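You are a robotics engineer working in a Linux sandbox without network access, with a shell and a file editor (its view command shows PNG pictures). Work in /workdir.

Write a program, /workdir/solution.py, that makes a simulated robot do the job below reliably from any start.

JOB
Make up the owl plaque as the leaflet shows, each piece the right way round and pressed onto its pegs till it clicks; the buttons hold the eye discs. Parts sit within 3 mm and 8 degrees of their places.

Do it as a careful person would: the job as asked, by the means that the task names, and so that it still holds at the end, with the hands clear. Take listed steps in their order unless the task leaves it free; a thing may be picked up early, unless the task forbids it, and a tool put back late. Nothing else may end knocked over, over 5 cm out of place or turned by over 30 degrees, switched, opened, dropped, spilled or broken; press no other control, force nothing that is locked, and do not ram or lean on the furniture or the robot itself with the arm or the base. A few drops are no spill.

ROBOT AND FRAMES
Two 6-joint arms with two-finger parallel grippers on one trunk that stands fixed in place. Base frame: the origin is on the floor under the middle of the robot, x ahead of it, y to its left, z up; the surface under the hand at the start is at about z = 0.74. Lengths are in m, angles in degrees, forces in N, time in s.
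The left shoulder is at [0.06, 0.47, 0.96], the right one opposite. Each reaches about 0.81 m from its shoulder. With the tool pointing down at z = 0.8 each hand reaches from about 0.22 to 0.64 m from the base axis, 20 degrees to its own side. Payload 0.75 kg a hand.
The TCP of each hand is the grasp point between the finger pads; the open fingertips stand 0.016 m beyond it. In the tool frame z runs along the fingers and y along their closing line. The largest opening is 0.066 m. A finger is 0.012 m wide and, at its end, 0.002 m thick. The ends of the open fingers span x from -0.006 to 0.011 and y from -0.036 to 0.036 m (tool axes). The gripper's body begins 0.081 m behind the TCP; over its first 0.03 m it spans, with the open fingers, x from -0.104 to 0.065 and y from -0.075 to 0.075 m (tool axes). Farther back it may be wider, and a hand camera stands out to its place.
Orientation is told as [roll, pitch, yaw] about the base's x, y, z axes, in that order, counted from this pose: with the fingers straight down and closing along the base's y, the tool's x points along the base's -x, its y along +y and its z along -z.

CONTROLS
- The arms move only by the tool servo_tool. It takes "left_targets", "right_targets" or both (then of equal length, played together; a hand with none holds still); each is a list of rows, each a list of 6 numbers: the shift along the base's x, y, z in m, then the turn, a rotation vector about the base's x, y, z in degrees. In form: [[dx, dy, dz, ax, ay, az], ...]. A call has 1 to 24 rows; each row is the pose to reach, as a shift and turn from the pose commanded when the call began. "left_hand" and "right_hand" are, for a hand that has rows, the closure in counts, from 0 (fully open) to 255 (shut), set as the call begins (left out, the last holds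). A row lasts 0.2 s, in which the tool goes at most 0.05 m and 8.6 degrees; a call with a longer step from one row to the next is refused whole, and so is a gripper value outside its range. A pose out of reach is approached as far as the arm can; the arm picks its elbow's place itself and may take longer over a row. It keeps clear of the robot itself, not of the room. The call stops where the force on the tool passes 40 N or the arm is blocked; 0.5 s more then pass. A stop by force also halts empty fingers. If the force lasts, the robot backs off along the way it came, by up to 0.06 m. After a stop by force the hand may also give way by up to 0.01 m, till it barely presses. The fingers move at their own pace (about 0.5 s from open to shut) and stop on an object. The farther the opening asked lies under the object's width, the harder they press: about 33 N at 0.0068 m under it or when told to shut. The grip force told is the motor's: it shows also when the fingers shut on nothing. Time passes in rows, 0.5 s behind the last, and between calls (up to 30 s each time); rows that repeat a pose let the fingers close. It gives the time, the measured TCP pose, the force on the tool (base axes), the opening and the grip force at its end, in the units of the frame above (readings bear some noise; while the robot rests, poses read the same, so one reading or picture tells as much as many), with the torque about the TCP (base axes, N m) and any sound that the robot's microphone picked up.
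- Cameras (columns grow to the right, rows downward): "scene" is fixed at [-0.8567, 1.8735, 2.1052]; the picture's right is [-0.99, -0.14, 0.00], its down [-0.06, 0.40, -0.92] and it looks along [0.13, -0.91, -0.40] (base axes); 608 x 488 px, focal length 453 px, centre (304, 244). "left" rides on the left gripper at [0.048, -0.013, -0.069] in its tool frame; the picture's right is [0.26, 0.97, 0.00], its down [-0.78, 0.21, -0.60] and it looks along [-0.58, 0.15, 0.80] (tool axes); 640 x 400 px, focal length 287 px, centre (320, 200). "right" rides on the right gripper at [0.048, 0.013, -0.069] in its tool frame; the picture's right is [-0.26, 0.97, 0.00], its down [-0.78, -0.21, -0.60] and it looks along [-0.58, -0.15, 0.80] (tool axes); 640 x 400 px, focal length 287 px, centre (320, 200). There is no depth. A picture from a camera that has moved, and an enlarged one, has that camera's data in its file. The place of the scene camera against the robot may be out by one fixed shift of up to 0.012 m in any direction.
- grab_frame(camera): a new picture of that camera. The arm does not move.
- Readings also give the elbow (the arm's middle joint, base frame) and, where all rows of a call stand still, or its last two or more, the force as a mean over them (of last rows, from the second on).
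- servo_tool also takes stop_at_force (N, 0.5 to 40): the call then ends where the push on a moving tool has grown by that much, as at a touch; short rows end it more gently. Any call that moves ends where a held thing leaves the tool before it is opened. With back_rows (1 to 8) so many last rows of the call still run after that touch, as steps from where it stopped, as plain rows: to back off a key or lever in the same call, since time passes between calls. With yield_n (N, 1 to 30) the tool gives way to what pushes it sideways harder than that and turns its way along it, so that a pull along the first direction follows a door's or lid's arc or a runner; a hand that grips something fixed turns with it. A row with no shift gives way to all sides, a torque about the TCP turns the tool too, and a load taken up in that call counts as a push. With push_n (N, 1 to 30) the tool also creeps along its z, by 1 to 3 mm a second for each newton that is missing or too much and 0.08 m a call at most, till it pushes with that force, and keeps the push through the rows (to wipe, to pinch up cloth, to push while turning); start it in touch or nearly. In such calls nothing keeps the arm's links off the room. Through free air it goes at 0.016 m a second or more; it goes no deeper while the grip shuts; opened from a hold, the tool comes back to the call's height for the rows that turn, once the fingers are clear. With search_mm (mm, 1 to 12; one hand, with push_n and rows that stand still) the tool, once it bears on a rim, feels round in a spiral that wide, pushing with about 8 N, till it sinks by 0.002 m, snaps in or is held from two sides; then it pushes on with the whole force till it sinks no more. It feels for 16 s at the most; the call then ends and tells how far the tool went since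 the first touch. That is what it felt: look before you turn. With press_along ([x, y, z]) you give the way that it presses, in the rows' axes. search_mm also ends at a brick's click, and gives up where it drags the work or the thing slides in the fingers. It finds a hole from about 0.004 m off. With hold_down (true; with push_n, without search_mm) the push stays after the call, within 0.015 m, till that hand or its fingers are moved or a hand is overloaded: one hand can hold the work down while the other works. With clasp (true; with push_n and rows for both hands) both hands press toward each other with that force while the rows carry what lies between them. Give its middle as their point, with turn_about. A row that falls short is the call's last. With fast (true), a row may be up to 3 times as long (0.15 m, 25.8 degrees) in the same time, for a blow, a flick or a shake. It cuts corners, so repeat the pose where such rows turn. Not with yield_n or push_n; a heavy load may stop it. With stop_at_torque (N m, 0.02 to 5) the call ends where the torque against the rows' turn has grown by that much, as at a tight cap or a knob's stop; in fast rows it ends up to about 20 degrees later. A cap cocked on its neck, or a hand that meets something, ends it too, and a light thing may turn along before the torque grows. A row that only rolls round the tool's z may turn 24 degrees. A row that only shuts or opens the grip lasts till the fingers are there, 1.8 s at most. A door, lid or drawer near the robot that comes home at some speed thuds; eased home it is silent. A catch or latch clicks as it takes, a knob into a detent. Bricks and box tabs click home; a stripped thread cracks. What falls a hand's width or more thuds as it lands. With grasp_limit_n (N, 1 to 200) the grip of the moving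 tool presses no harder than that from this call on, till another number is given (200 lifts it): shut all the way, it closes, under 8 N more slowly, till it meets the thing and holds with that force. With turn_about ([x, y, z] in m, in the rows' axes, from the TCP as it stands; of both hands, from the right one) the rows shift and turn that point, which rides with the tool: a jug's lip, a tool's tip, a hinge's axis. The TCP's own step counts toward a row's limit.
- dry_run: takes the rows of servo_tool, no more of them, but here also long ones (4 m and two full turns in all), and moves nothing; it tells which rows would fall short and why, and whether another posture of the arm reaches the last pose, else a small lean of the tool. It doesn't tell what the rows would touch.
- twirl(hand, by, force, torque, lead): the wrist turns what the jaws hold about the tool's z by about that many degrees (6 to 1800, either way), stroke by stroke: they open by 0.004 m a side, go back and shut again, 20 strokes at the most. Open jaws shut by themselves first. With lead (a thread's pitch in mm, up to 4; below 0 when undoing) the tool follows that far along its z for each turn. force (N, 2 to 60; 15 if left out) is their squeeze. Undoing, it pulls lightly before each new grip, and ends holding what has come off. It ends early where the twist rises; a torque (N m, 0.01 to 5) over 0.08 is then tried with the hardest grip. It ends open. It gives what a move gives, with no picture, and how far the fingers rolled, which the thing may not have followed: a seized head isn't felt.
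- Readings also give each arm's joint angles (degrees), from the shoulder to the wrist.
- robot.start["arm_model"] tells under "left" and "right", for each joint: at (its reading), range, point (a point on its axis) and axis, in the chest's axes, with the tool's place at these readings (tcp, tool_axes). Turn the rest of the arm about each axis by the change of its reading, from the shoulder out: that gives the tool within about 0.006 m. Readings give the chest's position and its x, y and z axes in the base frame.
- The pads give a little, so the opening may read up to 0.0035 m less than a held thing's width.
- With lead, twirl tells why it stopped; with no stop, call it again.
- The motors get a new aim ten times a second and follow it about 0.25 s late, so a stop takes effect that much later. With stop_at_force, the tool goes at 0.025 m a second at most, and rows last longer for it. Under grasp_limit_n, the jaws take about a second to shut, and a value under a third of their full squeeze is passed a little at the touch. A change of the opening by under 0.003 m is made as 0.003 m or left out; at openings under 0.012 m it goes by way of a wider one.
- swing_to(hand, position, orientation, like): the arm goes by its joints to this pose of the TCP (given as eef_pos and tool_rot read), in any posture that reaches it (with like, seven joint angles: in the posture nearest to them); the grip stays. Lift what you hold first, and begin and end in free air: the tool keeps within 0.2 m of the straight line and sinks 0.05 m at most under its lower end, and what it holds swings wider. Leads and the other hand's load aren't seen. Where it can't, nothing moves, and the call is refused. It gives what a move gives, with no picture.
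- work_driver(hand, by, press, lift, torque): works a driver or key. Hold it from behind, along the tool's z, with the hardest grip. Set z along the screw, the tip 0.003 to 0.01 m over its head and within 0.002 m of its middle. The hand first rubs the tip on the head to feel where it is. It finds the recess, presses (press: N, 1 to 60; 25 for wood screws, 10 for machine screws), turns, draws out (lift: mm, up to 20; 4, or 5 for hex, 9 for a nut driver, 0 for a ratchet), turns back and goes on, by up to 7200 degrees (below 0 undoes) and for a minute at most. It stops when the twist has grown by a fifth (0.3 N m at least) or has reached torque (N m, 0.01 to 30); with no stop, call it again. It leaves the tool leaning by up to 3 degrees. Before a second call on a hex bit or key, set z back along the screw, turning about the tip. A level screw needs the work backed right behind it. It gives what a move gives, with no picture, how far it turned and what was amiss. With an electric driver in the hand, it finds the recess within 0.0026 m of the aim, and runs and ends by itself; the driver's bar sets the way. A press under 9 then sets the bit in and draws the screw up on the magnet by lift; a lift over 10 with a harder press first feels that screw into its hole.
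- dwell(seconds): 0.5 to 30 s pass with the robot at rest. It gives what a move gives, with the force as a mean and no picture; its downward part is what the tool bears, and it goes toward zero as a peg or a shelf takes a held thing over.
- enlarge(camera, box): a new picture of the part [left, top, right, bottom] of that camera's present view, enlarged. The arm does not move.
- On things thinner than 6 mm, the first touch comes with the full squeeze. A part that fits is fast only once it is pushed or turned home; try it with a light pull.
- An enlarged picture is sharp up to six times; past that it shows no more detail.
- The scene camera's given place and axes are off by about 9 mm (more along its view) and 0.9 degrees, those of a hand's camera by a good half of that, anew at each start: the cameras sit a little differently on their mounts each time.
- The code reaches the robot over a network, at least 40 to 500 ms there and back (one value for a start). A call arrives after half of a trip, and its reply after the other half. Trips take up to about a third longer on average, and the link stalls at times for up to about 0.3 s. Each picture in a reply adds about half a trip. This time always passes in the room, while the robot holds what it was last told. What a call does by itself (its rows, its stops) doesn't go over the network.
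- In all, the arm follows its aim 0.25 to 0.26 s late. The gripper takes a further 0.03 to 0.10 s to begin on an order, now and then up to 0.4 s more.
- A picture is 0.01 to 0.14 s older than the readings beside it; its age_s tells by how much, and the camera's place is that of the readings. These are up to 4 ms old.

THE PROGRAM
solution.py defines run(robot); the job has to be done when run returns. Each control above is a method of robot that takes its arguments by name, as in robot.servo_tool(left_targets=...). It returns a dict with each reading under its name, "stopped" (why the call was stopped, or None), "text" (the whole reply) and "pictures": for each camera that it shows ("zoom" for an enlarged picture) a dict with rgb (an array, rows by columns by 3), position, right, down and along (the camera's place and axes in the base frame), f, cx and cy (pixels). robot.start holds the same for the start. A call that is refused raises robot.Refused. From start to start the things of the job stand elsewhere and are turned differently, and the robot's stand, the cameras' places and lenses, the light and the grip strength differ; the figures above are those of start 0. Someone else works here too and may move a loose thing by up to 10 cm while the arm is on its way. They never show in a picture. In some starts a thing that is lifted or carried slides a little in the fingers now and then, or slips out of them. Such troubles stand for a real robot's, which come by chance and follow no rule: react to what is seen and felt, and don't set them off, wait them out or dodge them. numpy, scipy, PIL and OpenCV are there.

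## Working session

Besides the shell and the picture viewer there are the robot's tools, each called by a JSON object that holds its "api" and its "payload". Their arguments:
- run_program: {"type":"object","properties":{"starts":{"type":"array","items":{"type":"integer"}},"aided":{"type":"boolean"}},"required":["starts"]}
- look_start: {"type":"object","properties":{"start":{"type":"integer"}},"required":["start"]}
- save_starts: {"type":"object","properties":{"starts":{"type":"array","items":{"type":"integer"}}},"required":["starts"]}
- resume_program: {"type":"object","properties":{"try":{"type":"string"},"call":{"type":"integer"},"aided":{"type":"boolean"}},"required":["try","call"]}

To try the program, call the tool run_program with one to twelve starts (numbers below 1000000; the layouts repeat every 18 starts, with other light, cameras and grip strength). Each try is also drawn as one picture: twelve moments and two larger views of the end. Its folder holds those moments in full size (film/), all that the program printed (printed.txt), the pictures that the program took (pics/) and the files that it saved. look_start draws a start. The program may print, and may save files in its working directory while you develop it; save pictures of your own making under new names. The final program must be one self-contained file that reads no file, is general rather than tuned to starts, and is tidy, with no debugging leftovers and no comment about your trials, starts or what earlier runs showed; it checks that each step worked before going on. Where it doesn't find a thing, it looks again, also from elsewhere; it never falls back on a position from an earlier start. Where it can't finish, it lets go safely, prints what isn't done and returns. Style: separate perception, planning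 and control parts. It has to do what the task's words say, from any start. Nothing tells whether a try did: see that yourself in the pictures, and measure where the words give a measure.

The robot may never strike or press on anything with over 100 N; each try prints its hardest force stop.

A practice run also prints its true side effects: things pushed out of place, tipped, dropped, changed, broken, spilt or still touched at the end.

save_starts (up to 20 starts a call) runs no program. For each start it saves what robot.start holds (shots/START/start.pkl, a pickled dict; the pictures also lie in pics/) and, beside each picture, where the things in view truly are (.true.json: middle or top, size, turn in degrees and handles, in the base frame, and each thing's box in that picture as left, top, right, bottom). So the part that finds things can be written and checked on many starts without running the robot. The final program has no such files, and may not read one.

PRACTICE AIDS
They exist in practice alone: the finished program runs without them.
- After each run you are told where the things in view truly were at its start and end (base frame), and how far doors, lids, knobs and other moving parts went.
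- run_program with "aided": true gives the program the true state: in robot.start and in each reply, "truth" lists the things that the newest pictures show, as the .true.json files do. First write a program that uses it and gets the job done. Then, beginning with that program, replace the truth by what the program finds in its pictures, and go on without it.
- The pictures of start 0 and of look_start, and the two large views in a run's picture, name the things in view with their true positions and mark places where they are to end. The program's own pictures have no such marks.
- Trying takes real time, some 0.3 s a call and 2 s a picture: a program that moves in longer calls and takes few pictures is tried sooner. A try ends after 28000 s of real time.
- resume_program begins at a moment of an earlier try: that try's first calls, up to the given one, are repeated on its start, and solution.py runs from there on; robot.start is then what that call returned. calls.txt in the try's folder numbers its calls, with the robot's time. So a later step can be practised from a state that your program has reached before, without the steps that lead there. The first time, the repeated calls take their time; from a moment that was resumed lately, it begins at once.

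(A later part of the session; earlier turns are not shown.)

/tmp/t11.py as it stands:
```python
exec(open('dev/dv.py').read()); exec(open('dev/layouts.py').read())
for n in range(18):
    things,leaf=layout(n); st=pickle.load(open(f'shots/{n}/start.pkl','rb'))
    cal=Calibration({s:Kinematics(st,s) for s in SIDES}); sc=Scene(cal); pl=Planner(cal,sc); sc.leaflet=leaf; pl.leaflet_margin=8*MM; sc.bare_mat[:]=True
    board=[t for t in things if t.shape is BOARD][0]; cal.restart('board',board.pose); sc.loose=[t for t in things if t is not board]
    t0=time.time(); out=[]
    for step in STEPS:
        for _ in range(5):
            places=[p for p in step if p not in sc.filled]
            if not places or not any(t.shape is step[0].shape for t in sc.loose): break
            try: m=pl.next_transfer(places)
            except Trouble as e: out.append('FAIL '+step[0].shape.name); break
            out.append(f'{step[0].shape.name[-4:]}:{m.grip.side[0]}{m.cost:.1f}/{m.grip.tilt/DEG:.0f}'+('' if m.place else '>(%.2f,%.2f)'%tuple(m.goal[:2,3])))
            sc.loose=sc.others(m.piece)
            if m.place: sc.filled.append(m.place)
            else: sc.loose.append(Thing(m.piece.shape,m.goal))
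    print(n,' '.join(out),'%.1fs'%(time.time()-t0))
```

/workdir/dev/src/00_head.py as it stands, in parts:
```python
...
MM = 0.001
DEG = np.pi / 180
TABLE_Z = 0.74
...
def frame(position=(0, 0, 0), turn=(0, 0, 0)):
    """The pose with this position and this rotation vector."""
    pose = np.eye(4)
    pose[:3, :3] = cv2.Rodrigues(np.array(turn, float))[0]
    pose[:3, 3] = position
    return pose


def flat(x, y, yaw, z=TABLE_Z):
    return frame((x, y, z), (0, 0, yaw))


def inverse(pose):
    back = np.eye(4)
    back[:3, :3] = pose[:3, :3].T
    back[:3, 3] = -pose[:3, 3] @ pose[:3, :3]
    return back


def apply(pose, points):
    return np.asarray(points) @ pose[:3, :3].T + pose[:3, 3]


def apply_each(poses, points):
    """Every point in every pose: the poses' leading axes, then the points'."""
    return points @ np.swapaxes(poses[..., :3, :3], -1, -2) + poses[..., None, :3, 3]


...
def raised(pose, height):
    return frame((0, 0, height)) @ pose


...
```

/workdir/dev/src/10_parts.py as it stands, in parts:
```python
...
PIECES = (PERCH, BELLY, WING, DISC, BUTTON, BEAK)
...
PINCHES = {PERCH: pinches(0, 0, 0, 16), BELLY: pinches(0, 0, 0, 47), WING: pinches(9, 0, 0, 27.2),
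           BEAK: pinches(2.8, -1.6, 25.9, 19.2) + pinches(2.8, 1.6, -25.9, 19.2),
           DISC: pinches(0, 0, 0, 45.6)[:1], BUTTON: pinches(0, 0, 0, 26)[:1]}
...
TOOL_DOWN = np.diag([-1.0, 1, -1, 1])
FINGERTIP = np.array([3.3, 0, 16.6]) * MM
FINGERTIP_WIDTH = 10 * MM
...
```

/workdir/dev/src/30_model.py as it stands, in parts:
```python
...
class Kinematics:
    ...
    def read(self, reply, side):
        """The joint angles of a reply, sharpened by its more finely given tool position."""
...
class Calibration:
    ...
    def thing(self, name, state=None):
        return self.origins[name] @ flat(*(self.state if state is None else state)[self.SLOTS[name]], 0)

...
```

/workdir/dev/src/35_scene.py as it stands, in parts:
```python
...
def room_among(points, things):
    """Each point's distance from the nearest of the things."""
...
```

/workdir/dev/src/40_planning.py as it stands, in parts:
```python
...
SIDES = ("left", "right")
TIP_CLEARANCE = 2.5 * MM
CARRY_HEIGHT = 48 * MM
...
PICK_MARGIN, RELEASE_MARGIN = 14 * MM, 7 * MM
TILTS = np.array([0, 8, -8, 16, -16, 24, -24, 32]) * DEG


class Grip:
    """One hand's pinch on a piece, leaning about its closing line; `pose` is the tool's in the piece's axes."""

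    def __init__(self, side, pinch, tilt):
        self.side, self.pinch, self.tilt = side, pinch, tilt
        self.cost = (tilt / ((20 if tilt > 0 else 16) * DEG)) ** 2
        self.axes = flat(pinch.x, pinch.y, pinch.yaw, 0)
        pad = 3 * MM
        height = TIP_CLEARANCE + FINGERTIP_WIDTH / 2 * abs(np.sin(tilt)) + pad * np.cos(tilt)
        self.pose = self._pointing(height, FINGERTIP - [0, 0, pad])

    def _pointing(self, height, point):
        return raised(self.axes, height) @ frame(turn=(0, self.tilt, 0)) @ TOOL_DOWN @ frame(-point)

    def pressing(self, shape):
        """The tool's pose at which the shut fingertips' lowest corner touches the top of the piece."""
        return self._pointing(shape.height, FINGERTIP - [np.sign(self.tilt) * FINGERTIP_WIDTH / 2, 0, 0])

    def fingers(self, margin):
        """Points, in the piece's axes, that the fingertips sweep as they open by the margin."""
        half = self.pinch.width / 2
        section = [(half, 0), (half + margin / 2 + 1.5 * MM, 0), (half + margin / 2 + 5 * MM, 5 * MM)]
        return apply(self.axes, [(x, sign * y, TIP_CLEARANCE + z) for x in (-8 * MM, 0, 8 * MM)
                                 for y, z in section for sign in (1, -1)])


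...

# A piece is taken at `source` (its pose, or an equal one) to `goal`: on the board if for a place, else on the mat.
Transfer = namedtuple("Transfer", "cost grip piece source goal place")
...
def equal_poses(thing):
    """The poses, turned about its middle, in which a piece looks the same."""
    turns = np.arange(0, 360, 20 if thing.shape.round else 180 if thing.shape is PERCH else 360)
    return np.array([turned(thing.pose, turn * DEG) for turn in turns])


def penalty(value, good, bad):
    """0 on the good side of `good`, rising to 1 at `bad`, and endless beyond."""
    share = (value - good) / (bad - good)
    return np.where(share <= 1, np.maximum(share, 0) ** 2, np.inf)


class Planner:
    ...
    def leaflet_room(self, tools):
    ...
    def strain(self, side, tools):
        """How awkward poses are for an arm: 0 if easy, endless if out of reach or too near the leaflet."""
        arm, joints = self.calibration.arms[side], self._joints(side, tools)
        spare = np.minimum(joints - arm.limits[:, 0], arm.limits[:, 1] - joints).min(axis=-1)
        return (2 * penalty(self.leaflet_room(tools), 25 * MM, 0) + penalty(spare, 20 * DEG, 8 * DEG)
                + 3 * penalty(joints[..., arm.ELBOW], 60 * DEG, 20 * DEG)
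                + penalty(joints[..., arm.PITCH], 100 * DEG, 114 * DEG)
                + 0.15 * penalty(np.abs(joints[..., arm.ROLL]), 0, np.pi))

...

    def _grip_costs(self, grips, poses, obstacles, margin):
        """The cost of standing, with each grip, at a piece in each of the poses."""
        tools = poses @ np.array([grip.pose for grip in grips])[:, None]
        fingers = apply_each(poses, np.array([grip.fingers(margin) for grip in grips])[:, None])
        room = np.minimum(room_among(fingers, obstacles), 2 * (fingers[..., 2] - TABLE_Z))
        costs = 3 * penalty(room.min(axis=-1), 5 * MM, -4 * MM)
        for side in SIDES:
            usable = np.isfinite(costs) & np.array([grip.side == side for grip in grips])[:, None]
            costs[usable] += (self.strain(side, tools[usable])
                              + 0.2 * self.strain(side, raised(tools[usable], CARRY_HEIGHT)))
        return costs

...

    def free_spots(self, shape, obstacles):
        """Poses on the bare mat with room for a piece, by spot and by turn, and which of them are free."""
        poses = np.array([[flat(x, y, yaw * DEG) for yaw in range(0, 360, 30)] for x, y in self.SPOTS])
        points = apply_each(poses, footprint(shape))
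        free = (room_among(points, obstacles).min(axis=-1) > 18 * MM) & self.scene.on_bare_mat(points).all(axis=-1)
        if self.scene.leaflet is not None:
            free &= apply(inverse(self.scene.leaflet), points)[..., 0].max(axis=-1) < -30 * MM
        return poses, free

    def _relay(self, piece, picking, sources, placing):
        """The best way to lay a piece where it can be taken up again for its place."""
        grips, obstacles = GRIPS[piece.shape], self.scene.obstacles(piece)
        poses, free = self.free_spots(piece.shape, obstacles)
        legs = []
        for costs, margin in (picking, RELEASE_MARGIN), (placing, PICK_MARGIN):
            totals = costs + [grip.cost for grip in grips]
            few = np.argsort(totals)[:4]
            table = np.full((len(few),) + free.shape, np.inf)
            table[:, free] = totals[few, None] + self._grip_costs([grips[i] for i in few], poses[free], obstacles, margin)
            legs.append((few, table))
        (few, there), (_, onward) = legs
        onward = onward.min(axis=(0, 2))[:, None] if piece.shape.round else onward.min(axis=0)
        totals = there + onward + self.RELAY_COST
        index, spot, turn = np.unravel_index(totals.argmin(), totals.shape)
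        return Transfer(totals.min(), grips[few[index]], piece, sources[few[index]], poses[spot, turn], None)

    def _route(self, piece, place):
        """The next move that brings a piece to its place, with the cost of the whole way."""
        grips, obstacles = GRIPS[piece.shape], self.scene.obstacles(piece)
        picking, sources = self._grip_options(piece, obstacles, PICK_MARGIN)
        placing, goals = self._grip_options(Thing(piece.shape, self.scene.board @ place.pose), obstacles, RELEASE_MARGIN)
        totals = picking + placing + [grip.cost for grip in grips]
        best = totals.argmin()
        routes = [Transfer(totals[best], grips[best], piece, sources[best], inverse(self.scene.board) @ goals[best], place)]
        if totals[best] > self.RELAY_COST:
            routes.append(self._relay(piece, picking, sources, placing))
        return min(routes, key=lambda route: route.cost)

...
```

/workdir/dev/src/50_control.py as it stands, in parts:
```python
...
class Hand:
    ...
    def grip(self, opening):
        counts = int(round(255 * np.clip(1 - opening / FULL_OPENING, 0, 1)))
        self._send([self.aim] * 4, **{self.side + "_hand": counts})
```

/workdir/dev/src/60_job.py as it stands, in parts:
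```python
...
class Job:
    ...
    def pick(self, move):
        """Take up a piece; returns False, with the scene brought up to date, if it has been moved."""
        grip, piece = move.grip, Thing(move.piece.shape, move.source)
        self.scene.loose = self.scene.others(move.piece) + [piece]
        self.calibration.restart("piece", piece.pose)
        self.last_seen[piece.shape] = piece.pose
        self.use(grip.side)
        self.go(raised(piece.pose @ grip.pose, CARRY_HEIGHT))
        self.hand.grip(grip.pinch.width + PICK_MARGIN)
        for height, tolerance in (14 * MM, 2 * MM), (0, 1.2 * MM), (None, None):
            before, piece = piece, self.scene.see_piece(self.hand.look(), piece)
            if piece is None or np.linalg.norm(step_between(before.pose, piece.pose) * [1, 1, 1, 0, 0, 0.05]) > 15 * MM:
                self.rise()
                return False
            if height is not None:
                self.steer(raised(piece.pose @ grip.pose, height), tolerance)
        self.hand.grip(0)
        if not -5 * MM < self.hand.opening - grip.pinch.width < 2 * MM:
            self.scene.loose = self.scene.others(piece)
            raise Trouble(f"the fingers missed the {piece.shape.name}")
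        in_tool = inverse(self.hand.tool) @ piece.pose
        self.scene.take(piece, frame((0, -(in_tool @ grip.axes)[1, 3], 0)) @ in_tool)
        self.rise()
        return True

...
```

```bash
cd /workdir/dev/src; python - <<'E'
p='40_planning.py'; s=open(p).read()
a=s.index('class Grip:'); b=s.index('# A piece is taken at')
s=s[:a]+'''# The tool's pose, and the points that its fingertips sweep, in the axes of a piece.
Stance = namedtuple("Stance", "pose fingers")


class Grip:
    """One hand's pinch on a piece, leaning about its closing line by `tilt`.

    To reach farther the hand may also come in leaning sideways: as the pads shut they then rock the
    piece onto one edge, lifting the other by `rock`.
    """

    def __init__(self, side, pinch, tilt, rock):
        self.side, self.pinch, self.tilt = side, pinch, tilt
        self.cost = (tilt / ((20 if tilt > 0 else 16) * DEG)) ** 2 + abs(rock) / (2.5 * MM)
        self.axes = flat(pinch.x, pinch.y, pinch.yaw, 0)
        edge = self.axes @ frame((0, -np.sign(rock) * pinch.width / 2, 0))
        self.rocked = edge @ frame(turn=(rock / pinch.width, 0, 0)) @ inverse(edge)
        pad = 3 * MM
        height = TIP_CLEARANCE + FINGERTIP_WIDTH / 2 * abs(np.sin(tilt)) + pad * np.cos(tilt)
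        self.leaving = Stance(self._pointing(height, FINGERTIP - [0, 0, pad]), self._fingers(RELEASE_MARGIN))
        self.taking = Stance(self.rocked @ self.leaving.pose, apply(self.rocked, self._fingers(PICK_MARGIN)))

    def _pointing(self, height, point):
        return raised(self.axes, height) @ frame(turn=(0, self.tilt, 0)) @ TOOL_DOWN @ frame(-point)

    def _fingers(self, margin):
        half = self.pinch.width / 2
        section = [(half, 0), (half + margin / 2 + 1.5 * MM, 0), (half + margin / 2 + 5 * MM, 5 * MM)]
        return apply(self.axes, [(x, sign * y, TIP_CLEARANCE + z) for x in (-8 * MM, 0, 8 * MM)
                                 for y, z in section for sign in (1, -1)])

    def pressing(self, shape):
        """The tool's pose at which the shut fingertips' lowest corner touches the top of the piece."""
        return self._pointing(shape.height, FINGERTIP - [np.sign(self.tilt) * FINGERTIP_WIDTH / 2, 0, 0])


GRIPS = {shape: [Grip(*way) for way in itertools.product(SIDES, PINCHES[shape], TILTS, ROCKS[:1 if shape.round else 5])]
         for shape in PIECES}

'''+s[b:]
s=s.replace("TILTS = np.array([0, 8, -8, 16, -16, 24, -24, 32]) * DEG\n","TILTS = np.array([0, 8, -8, 16, -16, 24, -24, 32]) * DEG\nROCKS = np.array([0, 2.5, -2.5, 5, -5]) * MM\n")
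a=s.index('    def _grip_costs('); b=s.index('    def free_spots(')
s=s[:a]+'''    def _grip_costs(self, grips, poses, obstacles, taking):
        """The cost of taking or leaving a piece with each grip in each of the poses."""
        stances = [grip.taking if taking else grip.leaving for grip in grips]
        tools = poses @ np.array([stance.pose for stance in stances])[:, None]
        fingers = apply_each(poses, np.array([stance.fingers for stance in stances])[:, None])
        room = np.minimum(room_among(fingers, obstacles), 2 * (fingers[..., 2] - TABLE_Z))
        costs = 3 * penalty(room.min(axis=-1), 5 * MM, -4 * MM)
        for side in SIDES:
            usable = np.isfinite(costs) & np.array([grip.side == side for grip in grips])[:, None]
            costs[usable] += (self.strain(side, tools[usable])
                              + 0.2 * self.strain(side, raised(tools[usable], CARRY_HEIGHT)))
        return costs

    def _grip_options(self, thing, obstacles, taking):
        """For each grip, its cost at a piece and the equal pose in which it is least."""
        poses = equal_poses(thing)
        costs = self._grip_costs(GRIPS[thing.shape], poses, obstacles, taking)
        return costs.min(axis=1), poses[costs.argmin(axis=1)]

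'''+s[b:]
s=s.replace('''        for costs, margin in (picking, RELEASE_MARGIN), (placing, PICK_MARGIN):
''','''        for costs, taking in (picking, False), (placing, True):
''').replace("poses[free], obstacles, margin)","poses[free], obstacles, taking)")
s=s.replace("self._grip_options(piece, obstacles, PICK_MARGIN)","self._grip_options(piece, obstacles, taking=True)").replace("self.scene.board @ place.pose), obstacles, RELEASE_MARGIN)","self.scene.board @ place.pose), obstacles, taking=False)")
s=s.replace('''        return (2 * penalty(self.leaflet_room(tools), 25 * MM, 0) + penalty(spare, 20 * DEG, 8 * DEG)
''','''        return (4 * penalty(self.leaflet_room(tools), 25 * MM, -10 * MM) + 1.5 * penalty(spare, 20 * DEG, 5 * DEG)
                + 1.5 * penalty(np.linalg.norm(tools[..., :2, 3], axis=-1), 0.28, 0.15)
''')
open(p,'w').write(s)
p='60_job.py'; s=open(p).read()
s=s.replace("piece.pose @ grip.pose","piece.pose @ grip.taking.pose").replace("in_tool = inverse(self.hand.tool) @ piece.pose\n","in_tool = inverse(self.hand.tool) @ piece.pose @ grip.rocked\n")
open(p,'w').write(s)
E
cd /workdir; sed -i "s/{m.grip.tilt\/DEG:.0f}'/{m.grip.tilt\/DEG:.0f}'+('' if tilt_of(m.grip.rocked)<.01 else 'R%.0f'%(tilt_of(m.grip.rocked)\/DEG))/" /tmp/t11.py; python /tmp/t11.py
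```

```text
0 erch:r0.6/0 elly:l0.1/0 wing:r0.1/0 wing:l0.3/-8 disc:r0.0/0 disc:l0.1/0 tton:r0.0/0 tton:r0.6/8 2.9s
1 erch:r2.1/0>(0.26,0.02) erch:l0.1/0 elly:l0.7/8 beak:l1.1/0 wing:l0.0/0 wing:r2.1/0>(0.29,-0.01) wing:l0.0/0 disc:l0.0/0 disc:l0.6/8 tton:l0.3/-8 tton:r2.3/24 10.6s
2 erch:r0.4/8 elly:l0.6/8 beak:l0.1/0 wing:r0.1/0 wing:l1.3/0 disc:l0.0/0 disc:r0.2/0 tton:r2.2/24 tton:r2.4/24 14.1s
3 erch:r0.0/0 elly:l0.0/0 beak:l0.5/-8 wing:r0.1/0 wing:l0.1/0 disc:l0.3/-8 disc:r0.5/8 tton:r0.8/8 tton:r2.3/24 9.8s
4 erch:r2.5/-24 elly:l0.1/0 beak:l0.3/-8 wing:l0.1/0 wing:r0.4/0 disc:r1.0/16 disc:r3.4/32 tton:r0.9/16 tton:r2.3/0>(0.29,-0.04) tton:l0.3/-8 17.6s
5 erch:r0.4/0 elly:l0.1/0 beak:l0.6/0 wing:l0.1/0 wing:r0.2/0 disc:l0.0/0 disc:r0.4/8 tton:r0.4/8 tton:r1.9/24 1.1s
6 erch:r0.0/0 elly:l2.0/0>(0.29,-0.01) elly:r0.0/0 beak:l2.4/0>(0.29,0.02) beak:r0.3/-8 wing:r0.0/0 wing:l2.3/0>(0.29,0.02) wing:r0.3/-8 disc:r0.6/8 disc:l4.4/16>(0.29,-0.01) disc:r1.4/16 tton:r0.7/8 tton:r1.4/16 18.8s
7 erch:r0.0/0 elly:l2.4/0>(0.26,0.05) elly:r0.3/8 beak:l2.8/8>(0.26,0.02) beak:r0.0/0 wing:r0.1/0 wing:l0.4/8 disc:r0.0/0 disc:l1.5/16 tton:r0.0/0 tton:r0.3/-8 6.8s
8 erch:r0.0/0 elly:l1.9/16 beak:l2.1/24 wing:r0.0/0 wing:l0.5/8 disc:r0.8/16 disc:r2.0/24 tton:r0.8/16 tton:r1.9/24 11.0s
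9 erch:r0.1/0 elly:l0.1/0 beak:l0.3/8 wing:r0.1/0 wing:l0.1/0 disc:r0.0/0 disc:l0.3/-8 tton:r0.3/8 tton:l2.5/24 7.2s
10 erch:r0.0/0 elly:r0.4/8 wing:r0.1/0 wing:l5.7/0R11>(0.29,-0.01) wing:r0.0/0 disc:r0.0/0 disc:l2.3/-8>(0.29,-0.01) disc:r0.0/0 tton:r0.0/0 tton:r0.0/0 13.6s
11 erch:r4.6/0>(0.26,0.02) erch:l2.6/24 elly:l3.0/0>(0.26,0.05) elly:r1.0/16 beak:l1.2/16 wing:r0.2/0 wing:l1.1/16 disc:r0.0/0 disc:r0.4/8 tton:r0.0/0 tton:r2.2/24 14.0s
12 erch:r0.0/0 elly:l2.1/0>(0.29,0.02) elly:r0.1/0 beak:l3.6/-16>(0.26,-0.01) beak:r0.0/0 wing:r0.0/0 wing:l1.4/8 disc:r0.0/0 disc:l1.8/24 tton:r0.0/0 tton:r1.2/16 7.2s
13 erch:r0.7/-8 elly:r0.7/8 beak:l2.1/0>(0.29,-0.01) beak:r0.0/0 wing:r0.1/0 wing:l2.0/0>(0.29,0.02) wing:r0.0/0 disc:r0.0/0 disc:l1.7/16 tton:r0.0/0 7.7s
14 erch:r0.4/8 elly:l1.3/0 beak:l0.3/8 wing:l0.5/8 wing:r6.2/24R5>(0.26,-0.01) wing:l0.0/0 disc:l0.3/8 disc:r2.0/24 tton:r2.0/24 tton:r2.3/0>(0.29,-0.04) tton:l0.3/-8 19.4s
15 erch:r0.0/0 elly:r1.2/16 beak:l5.3/24>(0.29,-0.01) beak:r0.0/0 wing:r0.1/0 wing:r0.4/-8 disc:r0.0/0 disc:l2.0/0>(0.29,-0.01) disc:r0.0/0 tton:r0.0/0 tton:r0.0/0 6.7s
16 erch:r1.0/8 elly:r1.8/24 beak:l1.6/16 wing:r0.0/0 wing:l2.5/0>(0.29,0.05) wing:r0.4/-8 disc:r0.0/0 disc:l0.3/-8 tton:r0.1/0 tton:r0.2/0 4.9s
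17 erch:r0.4/-8 elly:l0.1/0 beak:l0.0/0 wing:r0.0/0 wing:l0.1/0 disc:l0.1/0 disc:r0.5/8 tton:r0.3/-8 3.7s
```

```bash
cd /workdir; ls; ls dev dev/src; wc -l dev/src/*.py; cat dev/mk.sh; cat dev/probe.py
```

```text
dev
pics
runs
shots
solution.py
start0
dev:
ba1.py
cal1.py
common.py
ctl0.py
dv.py
e1.py
e2.py
e3.py
e4.py
e5.py
explib.py
fing.py
kin.py
layouts.py
leaf.py
mk.sh
outl.py
outl2.py
probe.py
rp.py
show.py
src
src_ctx3
tr.py
x1.py
x2.py
x3.py
x4.py

dev/src:
00_head.py
10_parts.py
20_perception.py
25_finding.py
30_model.py
35_scene.py
40_planning.py
50_control.py
60_job.py
  126 dev/src/00_head.py
  176 dev/src/10_parts.py
  194 dev/src/20_perception.py
   67 dev/src/25_finding.py
  184 dev/src/30_model.py
  169 dev/src/35_scene.py
  262 dev/src/40_planning.py
  102 dev/src/50_control.py
  299 dev/src/60_job.py
 1579 total
#!/bin/bash
cd /workdir; cat dev/src/*.py dev/probe.py "$@" > solution.py; python -c "import ast;ast.parse(open('solution.py').read())"


# ---------------- development instrumentation ----------------
import pickle as _pk, time as _time, traceback as _tb
np.set_printoptions(precision=2, suppress=True, linewidth=190)
_LOG = []; _NOTES = []
_UNIT = np.array([MM, MM, MM, DEG, DEG, DEG])
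class _Robot:
    def __init__(s, robot): s._r = robot; s.start = robot.start; s.Refused = robot.Refused; s.n = 0; s.truth = {}
    def __getattr__(s, name):
        def call(**k):
            o = getattr(s._r, name)(**k); s.n += 1
            _LOG.append((name, k, {a: b for a, b in o.items() if a != 'pictures'}, {c: {a: b for a, b in p.items() if a != 'rgb'} for c, p in o.get('pictures', {}).items()}))
            known = ('clock', 'left_', 'right_', 'chest', 'left joints allow', 'right joints allow')
            extra = [l for l in o['text'].split('\n') if l.strip() and not l.startswith(known)]
            if name != 'grab_frame' and (o.get('stopped') or extra): print(f'  [{s.n}] {name} stopped={o.get("stopped")} {extra}')
            return o
        return call
def _say(*a): print(f'[{_R.n}]', *a)
def _wrap(cls, name, after):
    old = getattr(cls, name)
    def new(*a, **k):
        r = old(*a, **k); after(r, *a, **k); return r
    setattr(cls, name, new)
def _fmt(T): return f'({T[0,3]:.4f} {T[1,3]:.4f} {T[2,3]:.4f} yaw {yaw_of(T)/DEG:.1f} tilt {tilt_of(T)/DEG:.1f})'
_last = {}
def _keep(r, cal, view, name, found): _last['fit'] = found; _NOTES.append((_R.n, name, view.camera.copy(), found))
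_wrap(Calibration, 'see_thing', _keep)
_wrap(Scene, 'see_board', lambda r, s, v, covers=(): _say('board', r, _fmt(s.board), f'seen {_last["fit"].seen:.2f} agr {_last["fit"].agreement:.2f}' if r else '', 'tipz %.1f' % ((apply(v.tool, FINGERTIP)[2] - TABLE_Z) / MM)))
_wrap(Scene, 'see_piece', lambda r, s, v, p, h: _say('piece', p.shape.name, r and _fmt(r.pose), f'seen {_last["fit"].seen:.2f} agr {_last["fit"].agreement:.2f}' if r else '', 'tipz %.1f' % ((apply(v.tool, FINGERTIP)[2] - TABLE_Z) / MM)))
_wrap(Scene, 'see_held', lambda r, s, v, sh, held: _say('held', None if r is None else step_between(held, r) / _UNIT))
_wrap(Scene, 'take_stock', lambda r, s, v: _say('stock', [(t.shape.name, _fmt(t.pose)) for t in s.loose], 'leaflet', None if s.leaflet is None else _fmt(s.leaflet)))
_wrap(Job, 'steer', lambda r, j, h, tool, *a, **k: _say('steer left', gap_to(h.tool, tool) / _UNIT, 'droop', h.droop / DEG))
_wrap(Job, 'go', lambda r, j, h, tool, *a, **k: _say('go left', gap_to(h.tool, tool) / _UNIT, 'droop', h.droop / DEG))
_wrap(Hand, 'grip', lambda r, h, o, **k: _say('grip', o, '->', h.opening, r[h.side + '_gripper_force']))
def _main(robot, body):
    global _R
    _R = _Robot(robot); _pk.dump(robot.start, open('start.pkl', 'wb'))
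    try: body(_R)
    except Exception: print(_tb.format_exc())
    _pk.dump((_LOG, [(n, a, c, tuple(f._replace(edges=tuple(f.edges)))) for n, a, c, f in _NOTES]), open('log.pkl', 'wb'))
class _Hybrid:
    """Replays the first n calls of a logged run, then goes live."""
    def __init__(s, robot, run, n):
        import glob
        from PIL import Image
        s.live, s.N, s.k, s.Refused = robot, n, 0, robot.Refused
        d = glob.glob(f'/workdir/runs/{run:03d}_*')[0]; s.log = _pk.load(open(d + '/log.pkl', 'rb'))[0]; s.start = _pk.load(open(d + '/start.pkl', 'rb'))
        s.files = iter(sorted(f for f in glob.glob(d + '/pics/*.png') if not f.split('/')[-1].startswith('000_'))); s.Image = Image
    def __getattr__(s, name):
        def call(**k):
            if s.k >= s.N: return getattr(s.live, name)(**k)
            n, a, r, pics = s.log[s.k]; assert n == name, (s.k, n, name); s.k += 1
            return dict(r, pictures={c: dict(p, rgb=np.array(s.Image.open(next(s.files)).convert('RGB'))) for c, p in pics.items()})
        return call
def _truth(*names):
    o = next(l[2] for l in _LOG[::-1] if l[2].get('truth'))
    return [(t['name'][4:], t['centre'], t['yaw'], t['foot_top_z']) for t in o['truth'] if any(n in t['name'] for n in names)]
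```

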